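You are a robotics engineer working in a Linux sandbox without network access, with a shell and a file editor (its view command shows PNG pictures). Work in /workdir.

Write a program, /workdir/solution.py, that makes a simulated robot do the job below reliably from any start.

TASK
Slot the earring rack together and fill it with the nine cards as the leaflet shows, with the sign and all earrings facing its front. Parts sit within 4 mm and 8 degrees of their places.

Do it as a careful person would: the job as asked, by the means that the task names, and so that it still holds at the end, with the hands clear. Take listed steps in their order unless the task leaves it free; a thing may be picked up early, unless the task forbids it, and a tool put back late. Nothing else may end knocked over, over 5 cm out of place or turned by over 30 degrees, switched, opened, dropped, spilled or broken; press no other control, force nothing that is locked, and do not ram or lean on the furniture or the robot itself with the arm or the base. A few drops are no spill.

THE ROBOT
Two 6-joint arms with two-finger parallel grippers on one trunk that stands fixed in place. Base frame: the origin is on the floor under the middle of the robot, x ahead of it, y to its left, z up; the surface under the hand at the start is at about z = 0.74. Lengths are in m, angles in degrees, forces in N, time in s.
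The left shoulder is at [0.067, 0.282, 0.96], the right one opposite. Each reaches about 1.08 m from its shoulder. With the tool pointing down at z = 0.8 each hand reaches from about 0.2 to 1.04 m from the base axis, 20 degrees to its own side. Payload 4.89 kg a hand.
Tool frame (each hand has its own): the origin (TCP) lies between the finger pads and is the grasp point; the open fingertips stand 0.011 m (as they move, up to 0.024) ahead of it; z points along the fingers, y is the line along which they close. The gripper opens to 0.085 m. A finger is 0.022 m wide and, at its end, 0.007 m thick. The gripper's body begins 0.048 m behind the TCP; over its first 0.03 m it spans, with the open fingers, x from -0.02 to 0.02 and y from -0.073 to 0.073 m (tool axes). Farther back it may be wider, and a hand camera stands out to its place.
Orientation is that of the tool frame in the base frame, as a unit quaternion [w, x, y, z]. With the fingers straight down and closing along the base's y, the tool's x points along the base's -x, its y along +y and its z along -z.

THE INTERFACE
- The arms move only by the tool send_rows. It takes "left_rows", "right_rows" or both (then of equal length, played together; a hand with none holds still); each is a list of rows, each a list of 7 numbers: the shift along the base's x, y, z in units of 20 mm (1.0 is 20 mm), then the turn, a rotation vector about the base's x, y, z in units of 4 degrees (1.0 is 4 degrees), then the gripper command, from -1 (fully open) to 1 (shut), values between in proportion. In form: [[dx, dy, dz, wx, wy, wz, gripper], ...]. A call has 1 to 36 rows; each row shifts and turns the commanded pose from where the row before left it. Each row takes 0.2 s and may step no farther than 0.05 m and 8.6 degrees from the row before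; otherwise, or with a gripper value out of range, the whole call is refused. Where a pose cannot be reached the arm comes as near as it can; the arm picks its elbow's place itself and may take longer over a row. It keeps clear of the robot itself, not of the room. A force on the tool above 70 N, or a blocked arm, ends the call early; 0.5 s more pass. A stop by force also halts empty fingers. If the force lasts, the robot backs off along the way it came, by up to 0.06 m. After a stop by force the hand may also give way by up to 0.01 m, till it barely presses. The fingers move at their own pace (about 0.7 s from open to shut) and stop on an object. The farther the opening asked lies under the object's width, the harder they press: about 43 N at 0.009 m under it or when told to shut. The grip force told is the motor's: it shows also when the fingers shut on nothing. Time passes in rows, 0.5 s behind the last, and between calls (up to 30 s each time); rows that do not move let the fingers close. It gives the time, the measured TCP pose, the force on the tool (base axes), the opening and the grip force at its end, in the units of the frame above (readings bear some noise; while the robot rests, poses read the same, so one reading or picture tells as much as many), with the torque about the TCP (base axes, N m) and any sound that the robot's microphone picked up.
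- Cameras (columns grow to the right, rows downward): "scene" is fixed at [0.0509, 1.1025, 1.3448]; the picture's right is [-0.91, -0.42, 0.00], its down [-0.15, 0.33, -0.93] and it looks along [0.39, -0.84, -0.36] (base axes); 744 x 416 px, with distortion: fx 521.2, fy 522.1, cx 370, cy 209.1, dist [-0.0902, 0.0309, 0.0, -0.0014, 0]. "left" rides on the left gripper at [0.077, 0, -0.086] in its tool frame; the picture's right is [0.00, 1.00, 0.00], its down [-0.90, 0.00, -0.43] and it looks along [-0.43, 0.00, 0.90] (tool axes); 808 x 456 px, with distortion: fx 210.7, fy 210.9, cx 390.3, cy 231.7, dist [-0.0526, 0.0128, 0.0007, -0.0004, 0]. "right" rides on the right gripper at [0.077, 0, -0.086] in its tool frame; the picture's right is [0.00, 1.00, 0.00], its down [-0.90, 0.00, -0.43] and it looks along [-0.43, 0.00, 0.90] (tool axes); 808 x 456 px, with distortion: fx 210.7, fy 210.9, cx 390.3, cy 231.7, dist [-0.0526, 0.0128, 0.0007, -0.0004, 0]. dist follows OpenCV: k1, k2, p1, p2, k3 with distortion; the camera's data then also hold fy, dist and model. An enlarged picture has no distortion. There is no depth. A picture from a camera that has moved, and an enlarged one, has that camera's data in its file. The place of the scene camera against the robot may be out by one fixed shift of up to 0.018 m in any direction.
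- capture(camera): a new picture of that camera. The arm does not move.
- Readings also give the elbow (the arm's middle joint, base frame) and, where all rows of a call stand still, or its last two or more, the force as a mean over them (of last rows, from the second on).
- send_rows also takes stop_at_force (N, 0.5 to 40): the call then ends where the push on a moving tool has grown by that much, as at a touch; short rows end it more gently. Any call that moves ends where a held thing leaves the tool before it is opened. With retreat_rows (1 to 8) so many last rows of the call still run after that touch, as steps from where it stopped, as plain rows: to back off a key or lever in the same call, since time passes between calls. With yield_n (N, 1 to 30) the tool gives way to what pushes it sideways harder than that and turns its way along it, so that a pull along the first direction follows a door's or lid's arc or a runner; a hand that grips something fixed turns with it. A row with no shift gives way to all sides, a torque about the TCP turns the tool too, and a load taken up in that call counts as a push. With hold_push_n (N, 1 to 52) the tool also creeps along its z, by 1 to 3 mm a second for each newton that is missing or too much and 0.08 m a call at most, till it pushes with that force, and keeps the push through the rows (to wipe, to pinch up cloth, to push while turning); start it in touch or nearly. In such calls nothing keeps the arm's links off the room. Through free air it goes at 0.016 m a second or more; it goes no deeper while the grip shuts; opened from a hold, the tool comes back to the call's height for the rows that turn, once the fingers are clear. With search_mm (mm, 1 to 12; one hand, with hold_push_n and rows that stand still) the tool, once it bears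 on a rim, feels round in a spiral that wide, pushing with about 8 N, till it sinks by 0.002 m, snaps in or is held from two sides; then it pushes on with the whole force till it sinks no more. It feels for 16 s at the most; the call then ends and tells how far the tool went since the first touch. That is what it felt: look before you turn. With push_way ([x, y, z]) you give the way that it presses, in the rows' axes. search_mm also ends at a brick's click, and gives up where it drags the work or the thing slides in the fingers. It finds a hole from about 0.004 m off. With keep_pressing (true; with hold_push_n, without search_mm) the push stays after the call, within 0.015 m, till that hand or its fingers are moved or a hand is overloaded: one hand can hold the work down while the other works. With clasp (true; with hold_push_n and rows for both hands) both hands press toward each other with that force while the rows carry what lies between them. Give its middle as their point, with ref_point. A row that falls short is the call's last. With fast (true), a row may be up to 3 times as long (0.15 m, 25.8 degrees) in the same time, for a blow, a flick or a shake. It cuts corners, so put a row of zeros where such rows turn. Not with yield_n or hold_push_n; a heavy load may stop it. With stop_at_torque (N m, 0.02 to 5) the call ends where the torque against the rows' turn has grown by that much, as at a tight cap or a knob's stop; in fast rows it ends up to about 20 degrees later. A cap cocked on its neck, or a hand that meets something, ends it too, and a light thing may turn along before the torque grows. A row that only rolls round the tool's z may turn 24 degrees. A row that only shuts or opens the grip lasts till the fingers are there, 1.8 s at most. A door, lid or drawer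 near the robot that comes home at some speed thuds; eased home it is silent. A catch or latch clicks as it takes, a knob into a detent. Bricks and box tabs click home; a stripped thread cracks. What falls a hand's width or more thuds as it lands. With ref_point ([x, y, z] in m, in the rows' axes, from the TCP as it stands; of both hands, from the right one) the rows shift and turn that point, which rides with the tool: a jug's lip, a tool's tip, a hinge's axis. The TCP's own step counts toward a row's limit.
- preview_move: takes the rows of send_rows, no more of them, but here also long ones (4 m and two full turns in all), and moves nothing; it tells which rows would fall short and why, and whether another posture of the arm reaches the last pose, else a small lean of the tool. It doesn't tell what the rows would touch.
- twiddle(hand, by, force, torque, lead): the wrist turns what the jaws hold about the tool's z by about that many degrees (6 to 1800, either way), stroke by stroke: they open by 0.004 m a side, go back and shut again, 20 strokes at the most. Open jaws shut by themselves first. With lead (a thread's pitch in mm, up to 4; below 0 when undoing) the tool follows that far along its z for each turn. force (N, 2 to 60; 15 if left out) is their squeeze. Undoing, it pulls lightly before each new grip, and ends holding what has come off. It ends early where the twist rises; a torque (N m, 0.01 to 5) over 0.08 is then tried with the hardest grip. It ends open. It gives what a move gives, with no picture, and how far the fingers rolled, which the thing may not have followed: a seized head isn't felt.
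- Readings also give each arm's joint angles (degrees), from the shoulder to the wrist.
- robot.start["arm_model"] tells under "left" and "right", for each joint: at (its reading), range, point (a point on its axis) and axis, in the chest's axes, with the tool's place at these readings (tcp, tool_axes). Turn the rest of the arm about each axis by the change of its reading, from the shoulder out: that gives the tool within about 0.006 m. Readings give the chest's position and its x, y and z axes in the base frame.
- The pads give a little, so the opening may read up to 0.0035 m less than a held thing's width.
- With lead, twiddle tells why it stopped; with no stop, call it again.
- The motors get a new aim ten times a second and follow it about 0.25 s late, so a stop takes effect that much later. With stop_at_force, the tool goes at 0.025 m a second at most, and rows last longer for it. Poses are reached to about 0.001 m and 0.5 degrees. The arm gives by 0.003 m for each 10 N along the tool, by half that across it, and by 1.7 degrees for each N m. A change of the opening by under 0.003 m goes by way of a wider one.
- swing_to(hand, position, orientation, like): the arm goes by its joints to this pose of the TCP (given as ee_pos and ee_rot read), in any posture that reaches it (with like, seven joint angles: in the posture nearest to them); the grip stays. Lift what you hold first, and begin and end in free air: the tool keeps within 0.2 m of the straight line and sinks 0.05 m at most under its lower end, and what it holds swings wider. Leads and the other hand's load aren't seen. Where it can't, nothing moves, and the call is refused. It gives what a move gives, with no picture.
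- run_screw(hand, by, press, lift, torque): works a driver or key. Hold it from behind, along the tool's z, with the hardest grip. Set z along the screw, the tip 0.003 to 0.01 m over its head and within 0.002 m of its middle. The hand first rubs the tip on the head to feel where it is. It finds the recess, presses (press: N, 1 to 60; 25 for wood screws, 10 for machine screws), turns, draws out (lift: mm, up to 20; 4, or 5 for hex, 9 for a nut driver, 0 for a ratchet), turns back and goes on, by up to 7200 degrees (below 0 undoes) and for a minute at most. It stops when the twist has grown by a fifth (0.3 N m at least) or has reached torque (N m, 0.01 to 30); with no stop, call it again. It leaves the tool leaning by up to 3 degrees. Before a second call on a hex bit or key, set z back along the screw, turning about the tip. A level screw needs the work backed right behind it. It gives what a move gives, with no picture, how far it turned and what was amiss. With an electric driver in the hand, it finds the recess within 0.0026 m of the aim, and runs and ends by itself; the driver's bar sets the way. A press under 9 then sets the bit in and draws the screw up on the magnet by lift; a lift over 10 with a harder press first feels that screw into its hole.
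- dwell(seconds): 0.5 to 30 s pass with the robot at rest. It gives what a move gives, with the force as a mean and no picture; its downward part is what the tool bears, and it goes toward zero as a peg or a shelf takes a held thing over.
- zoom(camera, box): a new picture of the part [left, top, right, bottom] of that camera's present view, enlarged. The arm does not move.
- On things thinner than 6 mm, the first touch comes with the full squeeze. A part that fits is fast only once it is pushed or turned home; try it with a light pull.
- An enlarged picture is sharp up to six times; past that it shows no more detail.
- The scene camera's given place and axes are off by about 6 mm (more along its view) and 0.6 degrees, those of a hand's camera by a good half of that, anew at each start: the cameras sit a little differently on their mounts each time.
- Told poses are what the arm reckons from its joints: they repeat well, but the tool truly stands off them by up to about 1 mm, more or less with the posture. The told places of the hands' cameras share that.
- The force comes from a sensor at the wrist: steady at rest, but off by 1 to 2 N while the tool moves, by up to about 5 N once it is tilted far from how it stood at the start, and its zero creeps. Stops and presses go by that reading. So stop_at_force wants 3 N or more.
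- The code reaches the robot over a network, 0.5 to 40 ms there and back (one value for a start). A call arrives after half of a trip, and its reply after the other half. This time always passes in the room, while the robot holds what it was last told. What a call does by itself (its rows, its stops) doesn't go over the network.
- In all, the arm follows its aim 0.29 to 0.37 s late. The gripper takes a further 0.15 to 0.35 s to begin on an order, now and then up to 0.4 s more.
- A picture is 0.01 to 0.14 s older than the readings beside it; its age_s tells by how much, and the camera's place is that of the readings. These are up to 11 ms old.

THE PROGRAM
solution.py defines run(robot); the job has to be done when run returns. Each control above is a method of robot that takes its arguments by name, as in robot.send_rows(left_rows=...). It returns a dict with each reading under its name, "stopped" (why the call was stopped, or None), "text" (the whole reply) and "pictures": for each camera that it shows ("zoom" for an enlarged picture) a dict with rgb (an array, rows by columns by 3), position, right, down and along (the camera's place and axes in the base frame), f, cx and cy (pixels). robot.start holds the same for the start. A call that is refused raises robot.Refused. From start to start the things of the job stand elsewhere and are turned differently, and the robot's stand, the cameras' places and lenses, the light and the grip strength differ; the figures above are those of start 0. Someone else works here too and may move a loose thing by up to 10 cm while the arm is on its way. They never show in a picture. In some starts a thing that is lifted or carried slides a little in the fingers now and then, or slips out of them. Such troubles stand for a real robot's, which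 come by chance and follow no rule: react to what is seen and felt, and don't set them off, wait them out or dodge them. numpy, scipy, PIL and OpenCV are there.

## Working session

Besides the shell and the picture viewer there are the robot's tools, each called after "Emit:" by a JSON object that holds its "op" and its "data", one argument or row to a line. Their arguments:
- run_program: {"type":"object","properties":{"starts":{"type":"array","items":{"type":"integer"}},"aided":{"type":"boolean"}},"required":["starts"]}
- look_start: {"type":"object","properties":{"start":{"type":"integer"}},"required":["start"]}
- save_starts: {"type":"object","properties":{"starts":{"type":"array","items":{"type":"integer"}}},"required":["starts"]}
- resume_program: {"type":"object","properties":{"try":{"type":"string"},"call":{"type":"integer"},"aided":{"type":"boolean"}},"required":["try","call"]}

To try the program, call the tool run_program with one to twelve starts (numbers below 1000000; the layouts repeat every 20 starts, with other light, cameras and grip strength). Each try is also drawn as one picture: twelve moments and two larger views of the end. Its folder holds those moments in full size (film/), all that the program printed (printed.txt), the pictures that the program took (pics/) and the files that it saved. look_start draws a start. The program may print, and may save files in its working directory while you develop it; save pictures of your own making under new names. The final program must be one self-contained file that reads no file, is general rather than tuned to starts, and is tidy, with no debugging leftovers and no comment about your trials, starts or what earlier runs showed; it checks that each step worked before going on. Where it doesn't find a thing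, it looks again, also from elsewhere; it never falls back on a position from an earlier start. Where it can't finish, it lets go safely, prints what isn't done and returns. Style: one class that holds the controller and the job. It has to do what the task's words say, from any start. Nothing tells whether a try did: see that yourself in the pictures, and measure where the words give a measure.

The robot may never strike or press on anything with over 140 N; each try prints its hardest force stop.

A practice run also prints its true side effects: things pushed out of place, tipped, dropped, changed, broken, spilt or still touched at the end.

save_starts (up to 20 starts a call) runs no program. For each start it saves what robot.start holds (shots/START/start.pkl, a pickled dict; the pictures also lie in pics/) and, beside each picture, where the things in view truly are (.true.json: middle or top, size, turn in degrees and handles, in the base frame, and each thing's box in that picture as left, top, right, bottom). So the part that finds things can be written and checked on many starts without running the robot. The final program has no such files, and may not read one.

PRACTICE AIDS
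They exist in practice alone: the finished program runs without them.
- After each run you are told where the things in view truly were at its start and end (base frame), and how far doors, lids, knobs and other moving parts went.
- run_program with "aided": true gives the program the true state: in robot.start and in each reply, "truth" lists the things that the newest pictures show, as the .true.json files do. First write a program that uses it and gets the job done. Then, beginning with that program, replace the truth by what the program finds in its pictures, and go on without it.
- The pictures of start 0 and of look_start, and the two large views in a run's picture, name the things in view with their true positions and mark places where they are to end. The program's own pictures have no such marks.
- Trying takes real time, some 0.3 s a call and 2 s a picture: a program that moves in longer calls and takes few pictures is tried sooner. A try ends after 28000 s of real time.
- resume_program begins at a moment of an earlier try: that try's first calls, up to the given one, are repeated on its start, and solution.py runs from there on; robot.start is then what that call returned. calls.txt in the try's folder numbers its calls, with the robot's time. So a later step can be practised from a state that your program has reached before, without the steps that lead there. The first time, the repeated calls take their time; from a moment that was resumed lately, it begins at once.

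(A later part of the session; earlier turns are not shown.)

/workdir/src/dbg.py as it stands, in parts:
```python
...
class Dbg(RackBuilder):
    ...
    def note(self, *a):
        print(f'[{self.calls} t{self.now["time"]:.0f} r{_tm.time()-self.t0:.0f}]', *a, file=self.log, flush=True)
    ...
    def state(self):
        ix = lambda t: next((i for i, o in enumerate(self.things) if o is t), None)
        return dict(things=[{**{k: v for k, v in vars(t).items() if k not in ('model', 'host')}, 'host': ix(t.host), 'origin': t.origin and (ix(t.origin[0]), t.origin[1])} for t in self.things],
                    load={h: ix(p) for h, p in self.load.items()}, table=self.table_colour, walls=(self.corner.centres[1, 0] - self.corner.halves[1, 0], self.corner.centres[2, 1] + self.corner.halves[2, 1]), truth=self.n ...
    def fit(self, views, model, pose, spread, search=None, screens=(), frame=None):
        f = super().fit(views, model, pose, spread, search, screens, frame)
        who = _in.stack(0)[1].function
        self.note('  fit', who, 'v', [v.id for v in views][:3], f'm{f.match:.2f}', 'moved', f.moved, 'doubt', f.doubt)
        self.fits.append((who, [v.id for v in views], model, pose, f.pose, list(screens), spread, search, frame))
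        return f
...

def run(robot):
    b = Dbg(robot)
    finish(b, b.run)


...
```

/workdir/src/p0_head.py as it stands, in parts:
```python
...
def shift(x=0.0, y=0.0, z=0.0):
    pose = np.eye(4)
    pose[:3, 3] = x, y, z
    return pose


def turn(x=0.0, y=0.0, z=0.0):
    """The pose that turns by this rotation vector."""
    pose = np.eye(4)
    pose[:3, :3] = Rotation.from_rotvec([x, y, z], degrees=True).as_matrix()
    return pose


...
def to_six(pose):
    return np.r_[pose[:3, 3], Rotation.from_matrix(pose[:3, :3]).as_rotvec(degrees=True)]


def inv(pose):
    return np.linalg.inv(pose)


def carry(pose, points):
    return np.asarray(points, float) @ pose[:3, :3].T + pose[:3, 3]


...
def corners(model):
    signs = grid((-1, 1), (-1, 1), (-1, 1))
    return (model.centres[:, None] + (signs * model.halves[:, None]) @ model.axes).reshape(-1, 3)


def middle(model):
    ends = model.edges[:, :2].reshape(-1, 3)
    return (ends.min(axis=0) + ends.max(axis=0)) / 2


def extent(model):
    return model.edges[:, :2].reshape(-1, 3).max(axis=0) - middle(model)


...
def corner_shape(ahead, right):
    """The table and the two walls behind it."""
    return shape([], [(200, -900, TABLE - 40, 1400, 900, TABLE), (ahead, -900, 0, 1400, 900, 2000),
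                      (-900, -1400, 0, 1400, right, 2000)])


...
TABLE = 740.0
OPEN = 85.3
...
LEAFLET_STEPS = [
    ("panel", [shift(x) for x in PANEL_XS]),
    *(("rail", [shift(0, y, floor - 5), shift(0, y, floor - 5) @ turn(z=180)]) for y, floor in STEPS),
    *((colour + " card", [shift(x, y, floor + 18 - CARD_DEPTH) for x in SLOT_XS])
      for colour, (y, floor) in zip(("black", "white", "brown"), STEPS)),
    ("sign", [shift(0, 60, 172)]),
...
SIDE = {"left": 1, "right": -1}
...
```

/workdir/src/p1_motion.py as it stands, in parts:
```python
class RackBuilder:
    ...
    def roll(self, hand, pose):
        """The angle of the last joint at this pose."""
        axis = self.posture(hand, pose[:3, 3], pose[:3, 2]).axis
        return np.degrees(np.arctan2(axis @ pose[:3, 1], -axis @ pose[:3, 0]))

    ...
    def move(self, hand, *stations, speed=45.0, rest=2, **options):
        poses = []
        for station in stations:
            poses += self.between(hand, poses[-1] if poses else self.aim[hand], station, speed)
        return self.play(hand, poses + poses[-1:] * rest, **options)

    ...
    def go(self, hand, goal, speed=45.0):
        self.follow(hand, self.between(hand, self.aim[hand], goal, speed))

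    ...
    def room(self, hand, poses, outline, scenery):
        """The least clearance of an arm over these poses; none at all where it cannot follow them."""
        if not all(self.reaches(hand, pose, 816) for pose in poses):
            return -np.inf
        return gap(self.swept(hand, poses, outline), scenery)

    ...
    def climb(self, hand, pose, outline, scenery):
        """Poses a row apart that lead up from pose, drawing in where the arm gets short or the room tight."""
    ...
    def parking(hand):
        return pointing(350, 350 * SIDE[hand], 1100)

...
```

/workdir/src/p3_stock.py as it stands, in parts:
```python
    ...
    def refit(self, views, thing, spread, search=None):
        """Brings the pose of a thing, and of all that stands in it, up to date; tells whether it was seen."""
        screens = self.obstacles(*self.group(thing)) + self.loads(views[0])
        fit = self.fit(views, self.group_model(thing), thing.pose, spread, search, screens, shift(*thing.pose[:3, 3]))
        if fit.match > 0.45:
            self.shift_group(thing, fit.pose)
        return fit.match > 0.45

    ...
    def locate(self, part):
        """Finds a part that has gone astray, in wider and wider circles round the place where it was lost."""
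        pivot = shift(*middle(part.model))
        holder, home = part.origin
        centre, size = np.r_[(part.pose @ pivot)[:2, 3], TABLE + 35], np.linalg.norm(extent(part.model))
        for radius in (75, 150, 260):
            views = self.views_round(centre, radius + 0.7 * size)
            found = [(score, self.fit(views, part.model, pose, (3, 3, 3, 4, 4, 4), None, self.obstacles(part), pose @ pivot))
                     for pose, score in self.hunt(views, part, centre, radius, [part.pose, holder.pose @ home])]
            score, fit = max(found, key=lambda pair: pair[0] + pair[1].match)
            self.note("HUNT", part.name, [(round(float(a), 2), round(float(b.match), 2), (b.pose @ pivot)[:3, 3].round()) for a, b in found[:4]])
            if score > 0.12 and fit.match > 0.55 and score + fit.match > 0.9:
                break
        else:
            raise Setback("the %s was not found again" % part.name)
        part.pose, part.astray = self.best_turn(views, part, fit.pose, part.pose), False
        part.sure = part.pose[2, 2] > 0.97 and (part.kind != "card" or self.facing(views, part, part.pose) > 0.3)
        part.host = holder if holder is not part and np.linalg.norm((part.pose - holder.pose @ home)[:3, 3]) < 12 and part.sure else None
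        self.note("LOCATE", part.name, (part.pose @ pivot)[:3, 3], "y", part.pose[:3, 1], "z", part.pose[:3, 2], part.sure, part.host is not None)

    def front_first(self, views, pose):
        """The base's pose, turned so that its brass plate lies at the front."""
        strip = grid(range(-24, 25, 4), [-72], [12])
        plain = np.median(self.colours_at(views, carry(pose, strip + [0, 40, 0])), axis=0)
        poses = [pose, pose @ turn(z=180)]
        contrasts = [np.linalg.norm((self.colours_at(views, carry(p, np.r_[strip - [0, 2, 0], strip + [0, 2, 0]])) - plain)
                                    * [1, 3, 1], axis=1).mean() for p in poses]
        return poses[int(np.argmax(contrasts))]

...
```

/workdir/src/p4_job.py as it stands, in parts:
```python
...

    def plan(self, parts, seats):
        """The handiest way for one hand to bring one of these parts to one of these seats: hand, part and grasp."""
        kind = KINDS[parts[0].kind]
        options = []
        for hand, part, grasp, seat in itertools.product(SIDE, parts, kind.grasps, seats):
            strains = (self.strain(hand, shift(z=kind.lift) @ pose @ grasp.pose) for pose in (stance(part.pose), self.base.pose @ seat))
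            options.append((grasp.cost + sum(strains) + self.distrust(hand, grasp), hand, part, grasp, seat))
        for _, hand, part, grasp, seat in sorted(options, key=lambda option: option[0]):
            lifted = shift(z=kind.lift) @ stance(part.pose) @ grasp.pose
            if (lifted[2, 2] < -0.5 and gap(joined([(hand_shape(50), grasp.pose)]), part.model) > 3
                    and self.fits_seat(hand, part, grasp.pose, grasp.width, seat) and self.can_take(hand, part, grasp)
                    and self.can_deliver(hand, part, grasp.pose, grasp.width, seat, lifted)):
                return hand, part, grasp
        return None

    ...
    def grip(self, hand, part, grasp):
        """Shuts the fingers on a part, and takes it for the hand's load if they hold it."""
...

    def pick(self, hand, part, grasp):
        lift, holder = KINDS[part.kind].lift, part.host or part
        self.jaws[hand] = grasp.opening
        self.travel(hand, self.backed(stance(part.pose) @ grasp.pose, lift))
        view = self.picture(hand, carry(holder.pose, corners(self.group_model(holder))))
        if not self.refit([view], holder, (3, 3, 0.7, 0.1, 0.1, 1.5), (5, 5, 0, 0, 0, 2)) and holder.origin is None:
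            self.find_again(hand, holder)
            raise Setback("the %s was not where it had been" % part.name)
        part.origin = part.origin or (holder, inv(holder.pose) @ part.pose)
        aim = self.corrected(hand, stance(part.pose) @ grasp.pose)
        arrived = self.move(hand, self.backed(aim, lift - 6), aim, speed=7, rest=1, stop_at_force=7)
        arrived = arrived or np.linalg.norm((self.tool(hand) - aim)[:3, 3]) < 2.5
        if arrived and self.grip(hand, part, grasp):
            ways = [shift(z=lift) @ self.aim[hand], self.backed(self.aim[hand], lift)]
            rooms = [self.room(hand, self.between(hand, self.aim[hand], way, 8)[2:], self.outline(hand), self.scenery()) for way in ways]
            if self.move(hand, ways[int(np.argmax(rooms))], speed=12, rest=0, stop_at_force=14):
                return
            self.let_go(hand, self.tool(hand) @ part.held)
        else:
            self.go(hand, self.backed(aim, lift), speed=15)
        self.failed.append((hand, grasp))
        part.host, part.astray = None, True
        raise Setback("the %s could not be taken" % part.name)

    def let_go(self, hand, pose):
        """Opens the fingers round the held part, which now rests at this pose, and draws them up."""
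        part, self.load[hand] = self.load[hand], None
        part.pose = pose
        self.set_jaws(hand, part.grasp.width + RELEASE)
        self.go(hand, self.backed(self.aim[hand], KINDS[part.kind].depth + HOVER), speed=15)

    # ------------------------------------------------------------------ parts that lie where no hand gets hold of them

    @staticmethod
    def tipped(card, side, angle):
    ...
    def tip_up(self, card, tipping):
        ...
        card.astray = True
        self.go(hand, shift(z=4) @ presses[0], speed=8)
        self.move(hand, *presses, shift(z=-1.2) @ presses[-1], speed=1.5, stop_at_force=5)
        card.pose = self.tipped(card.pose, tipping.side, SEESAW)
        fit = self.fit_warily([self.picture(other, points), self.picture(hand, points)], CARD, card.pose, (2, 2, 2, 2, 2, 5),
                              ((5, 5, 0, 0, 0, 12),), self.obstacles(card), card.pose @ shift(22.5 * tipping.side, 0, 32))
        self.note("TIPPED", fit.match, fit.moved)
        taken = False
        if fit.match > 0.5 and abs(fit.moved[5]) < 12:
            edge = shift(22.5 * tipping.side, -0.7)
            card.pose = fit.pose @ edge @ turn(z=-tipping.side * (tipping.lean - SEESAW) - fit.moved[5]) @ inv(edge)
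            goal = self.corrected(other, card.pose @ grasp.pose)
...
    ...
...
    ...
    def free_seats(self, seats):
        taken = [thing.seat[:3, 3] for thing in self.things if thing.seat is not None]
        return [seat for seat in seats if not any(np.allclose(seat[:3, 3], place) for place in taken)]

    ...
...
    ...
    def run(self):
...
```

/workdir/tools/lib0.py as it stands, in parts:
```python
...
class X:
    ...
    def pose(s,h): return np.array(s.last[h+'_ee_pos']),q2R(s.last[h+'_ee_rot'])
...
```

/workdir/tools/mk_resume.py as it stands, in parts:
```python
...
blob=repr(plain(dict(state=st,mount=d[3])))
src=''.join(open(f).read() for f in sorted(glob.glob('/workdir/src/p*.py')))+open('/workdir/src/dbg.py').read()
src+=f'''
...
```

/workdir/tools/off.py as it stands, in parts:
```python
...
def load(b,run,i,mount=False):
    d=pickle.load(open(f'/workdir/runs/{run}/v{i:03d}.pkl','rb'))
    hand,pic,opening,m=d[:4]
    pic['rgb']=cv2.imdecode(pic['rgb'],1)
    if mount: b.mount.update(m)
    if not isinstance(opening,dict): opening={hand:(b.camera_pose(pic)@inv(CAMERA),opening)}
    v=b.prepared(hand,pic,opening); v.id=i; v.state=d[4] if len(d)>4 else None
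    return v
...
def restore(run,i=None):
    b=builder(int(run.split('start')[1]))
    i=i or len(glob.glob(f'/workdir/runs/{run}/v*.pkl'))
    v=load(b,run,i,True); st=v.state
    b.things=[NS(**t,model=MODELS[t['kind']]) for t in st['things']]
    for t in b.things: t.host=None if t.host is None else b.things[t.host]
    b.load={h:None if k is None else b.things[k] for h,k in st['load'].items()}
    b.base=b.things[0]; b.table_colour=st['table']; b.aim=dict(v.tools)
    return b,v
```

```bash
            middle_way = goal @ shift(0, 0, 0)
            taken = self.move(other, goal @ shift(z=-35), speed=15) and self.move(other, middle_way, speed=6, stop_at_force=5) \
                and self.grip(other, card, grasp)
        self.go(hand, shift(z=15) @ self.aim[hand] @ shift(z=-STAND_OFF), speed=25)
        card.astray = not taken
        self.go(other, shift(z=50) @ self.aim[other] @ shift(z=-30), speed=15)
        if not taken:
            self.failed.append((other, grasp))
            raise Setback("the %s could not be taken by its raised edge" % card.name)

    def openness(self, part, places):
        """How far these places on the table lie from all other things, as far as both hands work well there."""
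        outlines = along_edges(joined(self.obstacles(part)), 1500)[0][:, :2]
        distances = np.linalg.norm(places[:, None, :2] - outlines, axis=2).min(axis=1)
        return np.minimum(distances, 150) - np.maximum(np.abs(places[:, :2] - [540, 0]) - [140, 300], 0).sum(axis=1)

    def strokes(self, part):
        """Strokes of a fingertip, the most promising first: where it starts, how far it goes and turns, and if it presses."""
        pivot, half = part.pose @ shift(*middle(part.model)), extent(part.model)
        centre, others = pivot[:3, 3], joined(self.obstacles(part))
        normal = pivot[:3, np.argmin(half)] * np.sign(pivot[2, np.argmin(half)])
        if normal[2] < np.cos(np.radians(24)) and part.kind == "card":
            feet = sorted(carry(pivot, grid((-1, 1), [0], (-1, 1)) * half), key=lambda point: point[2])[:2]
            outward = unit(normal * [1, 1, 0])
            for swing, (foot, far) in self.lot.permutation(np.array(list(itertools.product((35, 15), (feet, feet[::-1]))), object)):
                way = unit(unit((far - foot) * [1, 1, 0]) + np.tan(np.radians(swing)) * outward)
                yield foot - 24 * way - 6 * outward + [0, 0, 2], 80 * way, 0, False
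            return
        steps = np.array([carry(turn(z=bearing), [length, 0, 0]) for bearing in range(0, 360, 15) for length in (15, 40, 70, 100, 140)])
        merits = self.openness(part, centre + steps) - 0.15 * np.linalg.norm(steps, axis=1) + self.lot.uniform(0, 8, len(steps))
        spin = -((heading(part.pose) + 180) % 180 - 90) * (part.kind == "card")
        for step, angle in itertools.product(steps[np.argsort(-merits)], (spin, 0)):
            path = [shift(*(centre + share * step + [0, 0, 3])) @ turn(z=share ** 2 * angle) @ shift(*-centre) @ part.pose
                    for share in np.linspace(0.15, 1, 12)]
            if gap(joined([(part.model, pose) for pose in path]), others) > 0:
                yield centre + normal * (half.min() + 4 * (part.kind == "card")), step, angle, True

    def nudge(self, part):
        """Shifts a part towards free table with the shut fingertips: a flat one by its back, a steep one by its foot."""
        scenery = self.scenery(part)
        for spot, step, angle, pressing in itertools.islice(self.strokes(part), 40):
            hands = sorted(SIDE, key=lambda hand: -SIDE[hand] * spot[1])
            for tilt, hand, yaw in itertools.product((0, 25, 45), hands, (0, 45, -45, 90, -90, 135, -135, 180)):
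                path = [shift(*(spot + share * step)) @ turn(z=share ** 2 * angle) @ pointing(0, 0, 0, yaw, tilt) @ shift(11 * bool(tilt), 0, -24)
                        for share in np.linspace(0, 1, 9)]
                above = path[0] @ shift(z=-45)
                if (self.room(hand, [shift(z=1.5) @ pose for pose in (above, *path)], hand_shape(0), scenery) > 2.5
                        and self.route(hand, self.parking(hand), above, hand_shape(0), self.scenery())):
                    self.note("NUDGE", hand, spot, step, angle, pressing, yaw, tilt)
                    self.jaws[hand] = 0
                    self.travel(hand, above)
                    part.astray = True
                    part.pose = shift(*(spot + step / (2 - pressing))) @ turn(z=angle) @ shift(*-spot) @ part.pose
                    if pressing:
                        self.move(hand, shift(z=3) @ path[0], speed=8, rest=0, stop_at_force=5)
                        self.move(hand, shift(z=-8) @ path[0], speed=1.5, rest=0, stop_at_force=3)
                        self.play(hand, [self.aim[hand]] * 4, hold_push_n=6, push_way=[0, 0, -1])
                        sunk = shift(z=self.aim[hand][2, 3] - path[0][2, 3])
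                        self.play(hand, [sunk @ pose for a, b in zip(path, path[1:]) for pose in self.between(hand, a, b, 14)],
                                  hold_push_n=6, push_way=[0, 0, -1])
                        self.aim[hand] = self.tool(hand)
                    elif self.move(hand, path[0], speed=8, rest=0, stop_at_force=4):
                        self.move(hand, path[-1], speed=6, rest=0, stop_at_force=4)
                    return self.go(hand, self.aim[hand] @ shift(z=-45), speed=15)
        raise Setback("no hand gets at the %s" % part.name)

    # ------------------------------------------------------------------ from one hand to the other

    def meet(self, hand, stations, opening, stand_off):
        """Brings the idle hand before one of these poses in the frame of the other's load; tells which, if any."""
        part, other, count = self.load[hand], OTHER[hand], 30000
        tools = np.tile(np.eye(4), (count, 1, 1))
        tools[:, :3, :3] = Rotation.from_quat(self.lot.normal(size=(count, 4))).as_matrix()
        tools[:, :3, 3] = self.lot.uniform((400, -250, 860), (720, 250, 1100), (count, 3))
        chosen = self.lot.integers(len(stations), size=count)
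        seconds = tools @ part.held @ np.array([pose for _, pose in stations])[chosen]
        costs = (np.array([cost for cost, _ in stations])[chosen] / 2 + tools[:, 2, 3] / 100
                 + 3 * (np.linalg.norm(tools[:, :2, 3] - self.base.pose[:2, 3], axis=1) < 170))
        for side, poses in ((hand, tools), (other, seconds)):
            costs += 8 * (1 + poses[:, 2, 2]) ** 2 + 3 * SIDE[side] * poses[:, 1, 2] - poses[:, 0, 2]
        scenery = self.scenery()
        for k in sorted(np.argsort(costs)[:1500], key=lambda k: costs[k] + self.strain(hand, tools[k]) + self.strain(other, seconds[k])):
            ways = {hand: [tools[k], tools[k] @ shift(z=-stand_off)], other: [seconds[k], seconds[k] @ shift(z=-stand_off)]}
            outlines = {hand: self.outline(hand), other: hand_shape(opening)}
            if (all(self.reaches(side, pose) for side in SIDE for pose in ways[side])
                    and all(self.room(side, ways[side], outlines[side], scenery) > 25 for side in SIDE)
                    and self.room(other, ways[other], shape([], []), self.swept(hand, ways[hand], outlines[hand])) > 25
                    and self.room(hand, ways[hand], shape([], []), self.swept(other, ways[other], outlines[other])) > 25):
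                self.jaws[other] = opening
                if self.make_way(hand, tools[k]) and self.pass_by(other, ways[other][1]):
                    return chosen[k]
        return None

    def examine(self, hand):
        """Shows the held part to the other hand's camera, to see how it sits in the fingers and which way round."""
        part, other = self.load[hand], OTHER[hand]
        pivot, size = shift(*middle(part.model)), np.linalg.norm(extent(part.model))
        centre = (part.held @ pivot)[:3, 3]
        sides = [side for side in (1, -1) if side * part.held[1, 1] < 0.5]
        stations = [(abs(slant) / 15, inv(part.held) @ shift(*centre) @ turn(x=-90 * side + slant) @ self.looking(np.zeros(3), yaw, -19, 210 + size))
                    for side in sides for slant in (-25, 0, 25) for yaw in range(0, 360, 30)]
        if self.meet(hand, stations, self.jaws[other], 0) is None:
            raise Setback("the %s could not be shown to the other hand" % part.name)
        tool = self.tool(hand)
        views = [self.picture(side, carry(tool, centre + grid(*[(-size, size)] * 3))) for side in (other, hand)]
        fit = self.fit_warily(views, part.model, tool @ part.held, (4, 1, 5, 1.5, 6, 1.5),
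                              ((5, 0, 8, 0, 8, 0), (12, 0, 18, 0, 25, 0)), self.obstacles(), tool @ shift(z=18))
        self.note("EXAMINE", part.name, round(fit.match, 2), fit.moved)
        if fit.match < 0.5:
            raise Setback("the %s was not made out in the fingers" % part.name)
        pose = self.best_turn(views, part, fit.pose, fit.pose)
        part.held = inv(tool) @ pose
        part.sure = part.kind != "card" or self.facing(views, part, pose) > 0.3
        if not part.sure:
            raise Setback("the front of the %s was not seen" % part.name)

    def hand_over(self, hand, seats):
        """Passes the held part to the other hand, if possible in a grasp that can put it into one of these seats."""
        part, other = self.load[hand], OTHER[hand]
        kind, giver = KINDS[part.kind], joined([(hand_shape(part.grasp.width + RELEASE), inv(part.held))])
        free = [grasp for grasp in kind.grasps + kind.pinches if not grasp.shut
                and gap(joined([(hand_shape(grasp.opening), grasp.pose @ shift(z=-length)) for length in (0, 30)]), giver) > 2]
        handy = [grasp for grasp in kind.grasps if any(grasp is some for some in free)
                 and any(self.fits_seat(other, part, grasp.pose, grasp.width, seat) for seat in seats)]
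        for options in filter(None, (handy, free)):
            k = self.meet(hand, [(grasp.cost + self.distrust(other, grasp), grasp.pose) for grasp in options], options[0].opening, STAND_OFF)
            if k is not None:
                break
        else:
            raise Setback("the %s cannot be passed to the other hand" % part.name)
        grasp, tool = options[k], self.tool(hand)
        self.jaws[other] = grasp.opening
        self.go(other, tool @ part.held @ grasp.pose @ shift(z=-45), speed=20)
        view = self.picture(other, carry(tool @ part.held, corners(part.model)), 14)
        fit = self.fit_warily([view], part.model, tool @ part.held, (1, 2, 1, 1, 0.5, 1), ((3, 5, 0, 0, 0, 3),), self.obstacles(),
                              tool @ part.held @ grasp.pose @ shift(z=18))
        self.note("HANDOVER", other, round(fit.match, 2), fit.moved, "grasp", to_six(grasp.pose), "tools", tool[:3, 2:].T, self.tool(other)[:3, 2])
        part.pose = fit.pose if fit.match > 0.5 else tool @ part.held
        goal, width = self.corrected(other, stance(part.pose) @ grasp.pose), part.grasp.width
        if not (self.move(other, goal @ shift(z=-35), goal, speed=7, stop_at_force=5) and self.grip(other, part, grasp)):
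            self.failed.append((other, grasp))
            part.sure = False
            self.go(other, goal @ shift(z=-STAND_OFF), speed=20)
            raise Setback("the %s hand did not get hold of the %s" % (other, part.name))
        self.set_jaws(hand, width + RELEASE)
        self.go(hand, self.aim[hand] @ shift(z=-STAND_OFF), speed=20)

    # ------------------------------------------------------------------ putting a part into its seat

    def post_watch(self, hand):
        """Brings the idle hand to where its camera sees the rack's front or back; tells whether it got there."""
        target, side = carry(self.base.pose, [0, 0, 110]), SIDE[hand]
        scenery = joined([(self.scenery(), shift()), (self.keep_out(OTHER[hand]), shift())])
        posts = []
        for bearing, distance in itertools.product(range(65, 156, 10), (400, 470, 540)):
            pose = self.looking(target, side * bearing + 180, 30, distance)
            slant = max(0.8 - abs(np.sin(np.radians(side * bearing - heading(self.base.pose)))), 0)
            if self.reaches(hand, pose) and self.room(hand, [pose], self.outline(hand), scenery) > 22:
                there = np.allclose(pose, self.aim[hand], atol=0.03, rtol=0.02)
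                posts.append((10 * slant + abs(bearing - 120) / 45 + abs(distance - 470) / 100 - 2 * there, there, pose))
        return any(there or self.pass_by(hand, pose) for _, there, pose in sorted(posts, key=lambda post: post[0])[:3])

    def second_view(self, hand, points):
        """The idle hand's picture of these points, put on the footing on which the rack's pose is known."""
        view = self.picture(hand, points, 14)
        fit = self.fit([view], self.group_model(self.base), self.base.pose, (1.5, 1.5, 1.5, 0.05, 0.05, 0.05),
                       (3, 3, 0, 0, 0, 0), self.loads(view))
        if fit.match > 0.4:
            view.told = self.base.pose @ inv(fit.pose) @ view.told
        return view

    def look_at_load(self, hand, seat, watched):
        """Measures the rack, and how the part sits in the fingers; tells whether it sat as it was thought to."""
        part, tool = self.load[hand], self.tool(hand)
        points = np.r_[carry(self.base.pose @ seat, corners(part.model)), carry(tool @ part.held, corners(part.model))]
        views = [self.picture(hand, points, 14)]
        if not self.refit(views, self.base, (2, 2, 0.7, 0.1, 0.1, 0.6), (3, 3, 0, 0, 0, 0)):
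            raise Setback("the rack was not where it had been")
        if watched:
            views.append(self.second_view(OTHER[hand], points))
        fit = self.fit_warily(views, part.model, tool @ part.held, (3, 0.5, 5, 0.4, 4, 0.4),
                              ((4, 0, 8, 0, 7, 0), (9, 0, 20, 0, 12, 0)), self.obstacles(), tool @ shift(z=14))
        self.note('LOAD', part.name, round(fit.match, 2), fit.moved)
        if fit.match > 0.5:
            part.held = inv(tool) @ fit.pose
        return fit.match > 0.5 and np.abs(fit.moved).max() < 3

    def offset(self, hand, seat):
        """The held part's pose against its seat."""
        return to_six(inv(self.base.pose @ seat) @ self.tool(hand) @ self.load[hand].held)

    def place(self, hand, part, seat):
        kind = KINDS[part.kind]
        half = min(np.abs(corners(part.model)[:, :2]).max(), PANEL_XS[1])

        def above(height, aside=(0, 0)):
            return self.base.pose @ seat @ shift(*aside, kind.depth + height) @ inv(part.held)

        self.travel(hand, above(HOVER))
        watched = self.post_watch(OTHER[hand])
        view = self.picture(hand, carry(self.base.pose, corners(BASE)))
        if not self.refit([view], self.base, (3, 3, 0.7, 0.1, 0.1, 1.5), (5, 5, 0, 0, 0, 2)):
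            self.find_again(hand, self.base)
            raise Setback("the rack was not where it had been")
        for aside in ((0, 0), (0, 0), (1, 0.5), (-1, -0.5), (-1, 0.5), (1, -0.5)):
            for _ in range(3):
                self.move(hand, self.corrected(hand, above(12)), speed=10, stop_at_force=5)
                if self.look_at_load(hand, seat, watched):
                    break
            for height in (3.5, 2.5, 2, 2):
                self.move(hand, self.corrected(hand, above(height, aside)), speed=8, stop_at_force=6)
                error = self.offset(hand, seat) - [*aside, 0, 0, 0, 0]
                self.note("error", error)
                if np.hypot(*error[:2]) + half * np.radians(abs(error[5])) < 0.9 or self.now["stopped"]:
                    break
            for force, radius, pace in ((6, 0, 1.4), (11, 0.8, 0.6), (11, 0.8, 0.6)):
                rest = self.offset(hand, seat)[2]
                if rest > 1.8:
                    steps = np.arange(1, (rest + 3.5) / pace + 1)
                    self.play(hand, [shift(radius * np.cos(k), radius * np.sin(k), -pace * k) @ self.aim[hand] for k in steps],
                              stop_at_force=force)
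                    self.note("pressed", self.offset(hand, seat))
            if abs(self.offset(hand, seat)[2]) > 1.8:
                self.look_at_load(hand, seat, watched)
            if abs(self.offset(hand, seat)[2]) < 1.8:
                break
        else:
            self.go(hand, above(HOVER), speed=12)
            self.failed.append((hand, part.grasp))
            part.sure = False
            raise Setback("the %s did not go in" % part.name)
        self.take_seat(part, seat)
        self.let_go(hand, part.pose)
        points = carry(part.pose, corners(part.model))
        view = self.second_view(OTHER[hand], points) if watched else self.picture(hand, points)
        if not self.sits(part, [view]):
            part.host, part.seat, part.astray = None, None, True
            raise Setback("the %s does not seem to sit in its place" % part.name)

    def take_seat(self, part, seat):
        part.host, part.seat, part.pose = self.base, seat, self.base.pose @ seat @ (SAG if part.kind == "card" else shift())

    def sits(self, part, views):
        """Whether these pictures show a part in its seat."""
        fit = self.fit_warily(views, part.model, part.pose, (1, 1, 3, 2, 2, 0.5), ((0, 0, 14, 6, 6, 0),), self.obstacles(part),
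                              part.pose @ shift(*middle(part.model)))
        self.note('VERIFY', part.name, round(fit.match, 2), fit.moved)
        return fit.match > 0.45 and np.all(np.abs(fit.moved) < TOLERANCE)

    # ------------------------------------------------------------------ the job

    def free_seats(self, seats):
        taken = [thing.seat[:3, 3] for thing in self.things if thing.seat is not None]
        return [seat for seat in seats if not any(np.allclose(seat[:3, 3], place) for place in taken)]

    def fetch(self, name, seats):
        """Gets a part of this name into a hand, or at least nearer to that."""
        parts = [thing for thing in self.things if thing.name == name and thing.seat is None]
        parts = [part for part in parts if part.origin is not None] or parts
        part = parts[0]
        if part.astray:
            self.locate(part)
            pivot = shift(*middle(part.model))
            for seat in seats:
                if part.sure and np.all(np.abs(to_six(inv(self.base.pose @ seat @ pivot) @ part.pose @ pivot)) < TOLERANCE):
                    return self.take_seat(part, seat)
        choice = self.plan(parts, seats) or self.plan_pinch(part)
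        face_down = part.kind == "card" and part.pose[2, 1] > 0.98 and part.pose[2, 3] < TABLE + 9
        tipping = face_down and self.plan_tipping(part, part.pose)
        if choice:
            self.pick(*choice)
        elif tipping:
            self.tip_up(part, tipping)
        elif part.host is None:
            self.nudge(part)
        else:
            raise Setback("no hand can take a %s" % name)

    def advance(self, name, seats):
        """Takes the next step towards bringing a part of this name into one of these seats."""
        hand = next((hand for hand in SIDE if self.load[hand] is not None), None)
        if hand is None:
            return self.fetch(name, seats)
        part = self.load[hand]
        if not part.sure:
            return self.examine(hand)
        grip = inv(part.held)
        for seat in sorted(seats, key=lambda seat: self.strain(hand, shift(z=HOVER) @ self.base.pose @ seat @ grip)):
            if self.distrust(hand, part.grasp) < 25 and self.can_deliver(hand, part, grip, part.grasp.width, seat, self.aim[hand]):
                return self.place(hand, part, seat)
        return self.hand_over(hand, seats)

    def assemble(self):
        for name, seats in LEAFLET_STEPS:
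            while self.free_seats(seats):
                free, self.failed, setbacks = self.free_seats(seats), [], []
                for _ in range(30):
                    try:
                        self.advance(name, free)
                    except Setback as setback:
                        self.note("SETBACK", setback)
                        setbacks.append(str(setback))
                    if len(self.free_seats(seats)) < len(free):
                        break
                    if setbacks and setbacks.count(setbacks[-1]) > 3:
                        raise Setback(setbacks[-1])
                else:
                    raise Setback("no %s could be brought into its place" % name)

    def run(self):
        for hand in SIDE:
            self.go(hand, shift(z=max(1080 - self.aim[hand][2, 3], 0)) @ self.aim[hand])
        for hand in SIDE:
            self.go(hand, self.parking(hand))
        self.take_stock()
        self.assemble()
        for hand in SIDE:
            self.park(hand)
E
python3 - <<'E'
p='/workdir/src/p0_head.py'; s=open(p).read()
s=s.replace('''RELEASE = 10.0    # by how much the fingers open to let a part go
''','''RELEASE = 10.0    # by how much the fingers open to let a part go
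STAND_OFF = 120.0    # how far a hand stays back while the other one travels
SEESAW = 34.0    # the angle at which a face-down card rests on one earring and one edge
TOLERANCE = (3, 3, 3, 5, 4, 4)    # how far a part may be seen to stand off its seat
''')
s=s.replace('''        + pinches(CARD, "x", 32, 39, [(0, -3, 26)], 2.1, 4, 26)),''','''        + pinches(CARD, "x", 32, 39, [(0, -3, 26)], 2.1, 4, 26),
        edge_pinches=[grasp for grasp in pinches(CARD, "y", 1.4, 20, grid((-13, 13), [0], (4, 60)), 3)
                      if grasp.pose[0, 2] * grasp.pose[0, 3] < -10]),''')
open(p,'w').write(s)
E
cd tools; python3 -c "
import time; t=time.time()
from off import *
print(time.time()-t)
for k,v in KINDS.items(): print(k,len(v.grasps),len(v.pinches))
for g in KINDS['card'].edge_pinches: print((g.pose@shift(z=24))[:3,3], g.pose[:3,2], g.pose[:3,0])
print([ (g.pose[:3,2].round(1)) for g in KINDS['card'].pinches if g.shut])
"
```

```text
0.7891325950622559
panel 28 208
rail 30 272
card 30 130
sign 10 200
[-11.5   0.    6.6] [0.5  0.   0.87] [ 0.87  0.   -0.5 ]
[-11.5   0.    6.6] [0.5  0.   0.87] [-0.87  0.    0.5 ]
[-10.88   0.     6.12] [0.71 0.   0.71] [ 0.71  0.   -0.71]
[-10.88   0.     6.12] [0.71 0.   0.71] [-0.71  0.    0.71]
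[-10.4   0.    5.5] [0.87 0.   0.5 ] [ 0.5   0.   -0.87]
[-10.4   0.    5.5] [0.87 0.   0.5 ] [-0.5   0.    0.87]
[-10.1    0.     4.78] [0.97 0.   0.26] [ 0.26  0.   -0.97]
[-10.1    0.     4.78] [0.97 0.   0.26] [-0.26  0.    0.97]
[-10.   0.   4.] [1. 0. 0.] [ 0.  0. -1.]
[-10.   0.   4.] [1. 0. 0.] [-0.  0.  1.]
[-10.88   0.    62.12] [0.71 0.   0.71] [ 0.71  0.   -0.71]
[-10.88   0.    62.12] [0.71 0.   0.71] [-0.71  0.    0.71]
[-10.4   0.   61.5] [0.87 0.   0.5 ] [ 0.5   0.   -0.87]
[-10.4   0.   61.5] [0.87 0.   0.5 ] [-0.5   0.    0.87]
[-10.1    0.    60.78] [0.97 0.   0.26] [ 0.26  0.   -0.97]
[-10.1    0.    60.78] [0.97 0.   0.26] [-0.26  0.    0.97]
[-10.   0.  60.] [1. 0. 0.] [ 0.  0. -1.]
[-10.   0.  60.] [1. 0. 0.] [-0.  0.  1.]
[-10.1    0.    59.22] [ 0.97  0.   -0.26] [-0.26  0.   -0.97]
[-10.1    0.    59.22] [ 0.97  0.   -0.26] [0.26 0.   0.97]
[-10.4   0.   58.5] [ 0.87  0.   -0.5 ] [-0.5   0.   -0.87]
[-10.4   0.   58.5] [ 0.87  0.   -0.5 ] [0.5  0.   0.87]
[-10.88   0.    57.88] [ 0.71  0.   -0.71] [-0.71  0.   -0.71]
[-10.88   0.    57.88] [ 0.71  0.   -0.71] [0.71 0.   0.71]
[-11.5   0.   57.4] [ 0.5   0.   -0.87] [-0.87  0.   -0.5 ]
[-11.5   0.   57.4] [ 0.5   0.   -0.87] [0.87 0.   0.5 ]
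[10.  0.  4.] [-1.  0. -0.] [-0.  0.  1.]
[10.  0.  4.] [-1.  0. -0.] [ 0.  0. -1.]
[10.1   0.    4.78] [-0.97  0.    0.26] [0.26 0.   0.97]
[10.1   0.    4.78] [-0.97  0.    0.26] [-0.26  0.   -0.97]
[10.4  0.   5.5] [-0.87  0.    0.5 ] [0.5  0.   0.87]
[10.4  0.   5.5] [-0.87  0.    0.5 ] [-0.5   0.   -0.87]
[10.88  0.    6.12] [-0.71  0.    0.71] [0.71 0.   0.71]
[10.88  0.    6.12] [-0.71  0.    0.71] [-0.71  0.   -0.71]
[11.5  0.   6.6] [-0.5   0.    0.87] [0.87 0.   0.5 ]
[11.5  0.   6.6] [-0.5   0.    0.87] [-0.87  0.   -0.5 ]
[11.5  0.  57.4] [-0.5   0.   -0.87] [-0.87  0.    0.5 ]
[11.5  0.  57.4] [-0.5   0.   -0.87] [ 0.87  0.   -0.5 ]
[10.88  0.   57.88] [-0.71  0.   -0.71] [-0.71  0.    0.71]
[10.88  0.   57.88] [-0.71  0.   -0.71] [ 0.71  0.   -0.71]
[10.4  0.  58.5] [-0.87  0.   -0.5 ] [-0.5   0.    0.87]
[10.4  0.  58.5] [-0.87  0.   -0.5 ] [ 0.5   0.   -0.87]
[10.1   0.   59.22] [-0.97  0.   -0.26] [-0.26  0.    0.97]
[10.1   0.   59.22] [-0.97  0.   -0.26] [ 0.26  0.   -0.97]
[10.  0. 60.] [-1.  0. -0.] [-0.  0.  1.]
[10.  0. 60.] [-1.  0. -0.] [ 0.  0. -1.]
[10.1   0.   60.78] [-0.97  0.    0.26] [0.26 0.   0.97]
[10.1   0.   60.78] [-0.97  0.    0.26] [-0.26  0.   -0.97]
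[10.4  0.  61.5] [-0.87  0.    0.5 ] [0.5  0.   0.87]
[10.4  0.  61.5] [-0.87  0.    0.5 ] [-0.5   0.   -0.87]
[10.88  0.   62.12] [-0.71  0.    0.71] [0.71 0.   0.71]
[10.88  0.   62.12] [-0.71  0.    0.71] [-0.71  0.   -0.71]
[array([0., 1., 0.]), array([0., 1., 0.])]
```

```bash
cd /workdir && python3 - <<'E'
p='/workdir/src/p0_head.py'; s=open(p).read()
s=s.replace("if grasp.pose[0, 2] * grasp.pose[0, 3] < -10]),","if grasp.pose[0, 2] * grasp.pose[0, 3] < -33.5]),")
open(p,'w').write(s)
p='/workdir/src/p4_job.py'; s=open(p).read()
s=s.replace('''            middle_way = goal @ shift(0, 0, 0)
            taken = self.move(other, goal @ shift(z=-35), speed=15) and self.move(other, middle_way, speed=6, stop_at_force=5) \\
                and self.grip(other, card, grasp)
''','''            self.go(other, goal @ shift(z=-35), speed=15)
            taken = self.move(other, goal, speed=6, stop_at_force=5) and self.grip(other, card, grasp)
''')
s=s.replace("abs(fit.moved[5]) < 12","abs(fit.moved[5]) < 6")
open(p,'w').write(s)
p='/workdir/src/dbg.py'; s=open(p).read()
s=s.replace("if k not in ('model', 'host')}, 'host'","if k not in ('model', 'host', 'grasp')}, 'grasp': t.grasp and dict(vars(t.grasp)), 'host'")
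old=s[s.index("    def plan(self"):s.index("def run(robot)")]
s=s.replace(old,'''    def pick(self, hand, part, grasp):
        self.note('PICK', part.name, part.pose[:3, 3], hand, 'tip', (grasp.pose @ shift(z=24))[:3, 3], 'z', grasp.pose[:3, 2], 'w', grasp.width, 'world z', (part.pose @ grasp.pose)[:3, 2])
        super().pick(hand, part, grasp)
    def tip_up(self, card, t):
        self.note('TIP_UP', t.hand, t.side, card.pose[:3, 3]); super().tip_up(card, t)
    def take_seat(self, part, seat):
        self.note('SEATED', part.name, seat[:3, 3]); super().take_seat(part, seat)
    dice = None
    def follow(self, hand, poses):
        part = self.load[hand]
        if self.dice is None: self.dice = np.random.default_rng(int(1e5 * abs(self.robot.start['left_ee_pos'][1])) + SEED)
        if part is not None and len(poses) > 14 and _in.stack(0)[4].function == 'place' and not hasattr(part, 'dropped'):
            part.dropped = True
            if self.dice.uniform() < DROP.get(part.kind, 0):
                steps = np.cumsum([np.linalg.norm((a - b)[:3, 3]) + 3 for a, b in zip(poses, poses[1:])])
                k = int(np.searchsorted(steps, self.dice.uniform(*DROP_AT) * steps[-1]))
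                self.note('FORCED DROP', part.name, poses[k][:3, 3])
                send, self.load[hand] = self.robot.send_rows, None
                class R:
                    n = 0
                    def send_rows(r, **o):
                        for row in o[hand + '_rows']:
                            r.n += 1
                            if r.n >= k: row[6] = 1 - 2 * (part.grasp.width + 9) / OPEN
                        return send(**o)
                robot, self.robot = self.robot, R()
                self.play(hand, poses[:k + 3]); self.robot = robot
                self.load[hand] = part; self.play(hand, [self.aim[hand]] * 4)
                poses = poses[k + 3:]
        super().follow(hand, poses)


DROP, DROP_AT, SEED = {}, (0, 1), 0
''')
open(p,'w').write(s)
p='/workdir/tools/off.py'; s=open(p).read()
s=s.replace('''    b.load={h:None''','''    for t in b.things:
        if not hasattr(t,'sure'):
            t.sure=True; t.astray=False; t.grasp=None
            if t.origin: t.origin=(t if t.origin[0] is None else b.things[t.origin[0]],t.origin[1]); t.origin=(t.origin[0],inv(t.origin[0].pose)@t.origin[1])
        else:
            if t.origin: t.origin=(b.things[t.origin[0]],t.origin[1])
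            t.grasp=t.grasp and NS(**t.grasp)
    if 'walls' in st: b.corner=corner_shape(*st['walls'])
    b.note=lambda *a:print('   ',*a)
    b.load={h:None''')
s+='''def fake(b):
    def play(hand,poses,**o):
        for p in poses:
            d=to_six(inv(b.aim[hand])@p); assert np.linalg.norm(d[:3])<=50 and np.linalg.norm(d[3:])<=8.6,d
            b.aim[hand]=p
        b.now=dict(b.now,stopped=None); return True
    b.play=play; b.tool=lambda h:b.aim[h]; b.aim={h:b.parking(h) for h in SIDE}
    b.opening=lambda h:max(b.jaws[h],1.4); b.holds=lambda h,g:True
    b.picture=lambda *a:None; b.refit=lambda *a:True
    b.fit_warily=lambda v,m,pose,*a:NS(pose=pose,match=1.0,moved=np.zeros(6)); b.best_turn=lambda v,p,pose,f:pose; b.facing=lambda *a:1
    b.second_view=lambda *a:None
    def place(hand,part,seat): print('    PLACE',hand); b.take_seat(part,seat); b.load[hand]=None
    b.place=place
    def locate(part): part.astray=False; part.sure=False
    b.locate=locate
'''
open(p,'w').write(s)
E
cat > tools/t_resc.py <<'E'
from off import *
def case(run,ids):
    b,v=restore(run,ids[0]); views=[load(b,run,i,True) for i in ids]
    part=next(t for t in b.things if t.origin is not None and t.seat is None); part.astray=True
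    b.views_round=lambda *a:views
    print(run); t0=time.time(); b.locate(part); fake(b)
    seats=b.free_seats(dict(LEAFLET_STEPS)[part.name])
    for k in range(8):
        t0=time.time()
        try: b.advance(part.name,seats)
        except Setback as e: print('  SETBACK',e)
        print('  step',k,round(time.time()-t0,1),{h:p is not None for h,p in b.load.items()},carry(part.pose,middle(part.model)),{h:(b.aim[h][:3,3].round(),b.aim[h][:3,2].round(1)) for h in SIDE} if 0 else '')
        if part.seat is not None: break
case('010_start9',[47,48,49]); case('010_start16',[89,90,91]); case('010_start4',[51,52,53])
E
cd tools; python3 t_resc.py
```

```text
Traceback (most recent call last):
  File "/workdir/tools/t_resc.py", line 14, in <module>
    case('010_start9',[47,48,49]); case('010_start16',[89,90,91]); case('010_start4',[51,52,53])
    ~~~~^^^^^^^^^^^^^^^^^^^^^^^^^
  File "/workdir/tools/t_resc.py", line 3, in case
    b,v=restore(run,ids[0]); views=[load(b,run,i,True) for i in ids]
        ~~~~~~~^^^^^^^^^^^^
  File "/workdir/tools/off.py", line 69, in restore
    if t.origin: t.origin=(t if t.origin[0] is None else b.things[t.origin[0]],t.origin[1]); t.origin=(t.origin[0],inv(t.origin[0].pose)@t.origin[1])
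                                                         ~~~~~~~~^^^^^^^^^^^^^
TypeError: list indices must be integers or slices, not types.SimpleNamespace
```

```bash
cd /workdir/tools; sed -i "s/t.origin=(t if t.origin\[0\] is None else b.things\[t.origin\[0\]\],t.origin\[1\]); t.origin=/t.origin=(t if t.origin[0] is None else next(u for u in b.things if u.kind==t.origin[0].kind),t.origin[1]); t.origin=/" off.py; python3 t_resc.py
```

```text
Still running in the background as job /tmp/bash_jobs.1000/267f2c30f4a5 (pid 4255).
```

```bash
cat /tmp/bash_jobs.1000/267f2c30f4a5/stdout /tmp/bash_jobs.1000/267f2c30f4a5/stderr; kill -- -$(cat /tmp/bash_jobs.1000/267f2c30f4a5/pid); cd /workdir/tools; timeout -s INT 100 python3 -u t_resc.py 2>&1 | cut -c1-220 | tail -50
```

```text
010_start9
    HUNT black card [(0.73, 0.95, array([639., 119., 744.]))]
    TURNS [0.25 0.55 0.25 0.55] [0.96 0.96 0.96 0.96]
    LOCATE black card [638.88 119.3  743.44] y [-0.06  0.    1.  ] z [-0.34 -0.94 -0.02] False False
    TIPPED 1.0 [0. 0. 0. 0. 0. 0.]
  step 0 0.3 {'left': True, 'right': False} [644.93 116.96 753.73] 
Traceback (most recent call last):
  File "/workdir/tools/t_resc.py", line 14, in <module>
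    case('010_start9',[47,48,49]); case('010_start16',[89,90,91]); case('010_start4',[51,52,53])
    ~~~~^^^^^^^^^^^^^^^^^^^^^^^^^
  File "/workdir/tools/t_resc.py", line 10, in case
    try: b.advance(part.name,seats)
         ~~~~~~~~~^^^^^^^^^^^^^^^^^
  File "core", line 1576, in advance
  File "core", line 1392, in examine
  File "core", line 1380, in meet
  File "core", line 559, in make_way
  File "core", line 549, in pass_by
  File "core", line 538, in route
  File "core", line 429, in between
  File "core", line 423, in at
KeyboardInterrupt
```

```bash
cd /workdir && python3 - <<'E'
p='/workdir/src/p3_stock.py'; s=open(p).read()
s=s.replace('''        part.sure = part.pose[2, 2] > 0.97''','''        self.settle(views, part)
        part.sure = part.pose[2, 2] > 0.97''')
s=s.replace('''    def front_first(''','''    def settle(self, views, part):
        """Makes the pose of a part that lies flat on the table exactly level."""
        pivot = shift(*middle(part.model))
        up = max(part.pose[:3, :3].T * np.sign(part.pose[2, :3])[:, None], key=lambda axis: axis[2])
        level = shift(*(part.pose @ pivot)[:3, 3]) @ turn(*np.degrees(np.cross(up, [0, 0, 1])))
        level = level @ shift(*-(part.pose @ pivot)[:3, 3]) @ part.pose
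        height = carry(level, corners(part.model))[:, 2].min() - TABLE
        if up[2] > np.cos(np.radians(min(6, 150 / extent(part.model).max()))) and height < 3:
            part.pose = shift(z=-height) @ level
            self.refit(views, part, (3, 3, 0.01, 0.01, 0.01, 3))

    def front_first(''')
open(p,'w').write(s)
E
cd tools; cat > t_dbg.py <<'E'
from off import *
run,ids='010_start9',[47,48,49]
b,v=restore(run,ids[0]); views=[load(b,run,i,True) for i in ids]
part=next(t for t in b.things if t.origin is not None and t.seat is None); part.astray=True
b.views_round=lambda *a:views
b.locate(part); fake(b)
seats=b.free_seats(dict(LEAFLET_STEPS)[part.name]); b.advance(part.name,seats)
print({h:(b.aim[h][:3,3],b.aim[h][:3,2],b.roll(h,b.aim[h])) for h in SIDE})
r=b.route; n=[0]
def route(hand,start,goal,outline,sc):
    p=r(hand,start,goal,outline,sc); n[0]+=1
    print(hand,start[:3,3],goal[:3,3],goal[:3,2],round(b.roll(hand,goal)),p and len(p),[ (len(c),c[-1][:3,3]) for c in (b.climb(hand,q,outline,sc) for q in (start,goal))], b.room(hand,[start],outline,sc))
    if n[0]>8: raise SystemExit
    return p
b.route=route
b.examine('left')
E
timeout 200 python3 t_dbg.py
```

```text
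    HUNT black card [(0.73, 0.95, array([639., 119., 744.]))]
    TURNS [0.25 0.55 0.25 0.55] [0.96 0.96 0.96 0.96]
    LOCATE black card [638.58 119.19 745.1 ] y [-0. -0.  1.] z [-0.34 -0.94 -0.  ] False False
    TIPPED 1.0 [0. 0. 0. 0. 0. 0.]
{'left': (array([608.49, 159.68, 846.15]), array([ 0.72, -0.26, -0.64]), np.float64(96.62309937782517)), 'right': (array([744.76,  81.24, 868.8 ]), array([-0.63,  0.23, -0.74]), np.float64(-58.38649599774942))}
left [608.49 159.68 846.15] [613.88 134.31 914.16] [ 0.08 -0.58 -0.81] 24 24 [(24, array([ 608.49,  159.68, 1191.15])), (20, array([ 613.88,  134.31, 1199.16]))] 30.0
right [744.76  81.24 868.8 ] [ 589.86   14.18 1002.88] [ 0.33  0.59 -0.74] -24 None [(1, array([744.76,  81.24, 868.8 ])), (14, array([ 589.86,   14.18, 1197.88]))] -inf
left [613.88 134.31 914.16] [616.94  61.04 910.16] [ 0.13 -0.76 -0.64] 28 8 [(20, array([ 613.88,  134.31, 1199.16])), (20, array([ 616.94,   61.04, 1195.16]))] 30.0
right [744.76  81.24 868.8 ] [ 539.84  -17.54 1005.55] [ 0.68  0.26 -0.69] -47 None [(1, array([744.76,  81.24, 868.8 ])), (14, array([ 539.84,  -17.54, 1200.55]))] -inf
left [616.94  61.04 910.16] [ 673.23   10.89 1009.13] [ 0.14 -0.7  -0.7 ] -10 10 [(20, array([ 616.94,   61.04, 1195.16])), (14, array([ 660.23,   10.59, 1201.13]))] 30.0
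right [744.76  81.24 868.8 ] [ 720.37 -117.99 1098.22] [-0.13  0.69 -0.71] -15 None [(1, array([744.76,  81.24, 868.8 ])), (8, array([ 720.37, -117.99, 1203.22]))] -inf
left [ 673.23   10.89 1009.13] [643.42 117.56 977.64] [ 0.29 -0.69 -0.67] 32 11 [(14, array([ 660.23,   10.59, 1201.13])), (16, array([ 643.42,  117.56, 1202.64]))] 21.209382228746577
right [744.76  81.24 868.8 ] [ 596.97  -21.52 1050.21] [ 0.47  0.71 -0.53] 24 None [(1, array([744.76,  81.24, 868.8 ])), (11, array([ 596.97,  -21.52, 1200.21]))] -inf
left [643.42 117.56 977.64] [434.68 123.92 939.52] [-0.12 -0.56 -0.82] 58 11 [(16, array([ 643.42,  117.56, 1202.64])), (18, array([ 434.68,  123.92, 1194.52]))] 24.978353713632686
```

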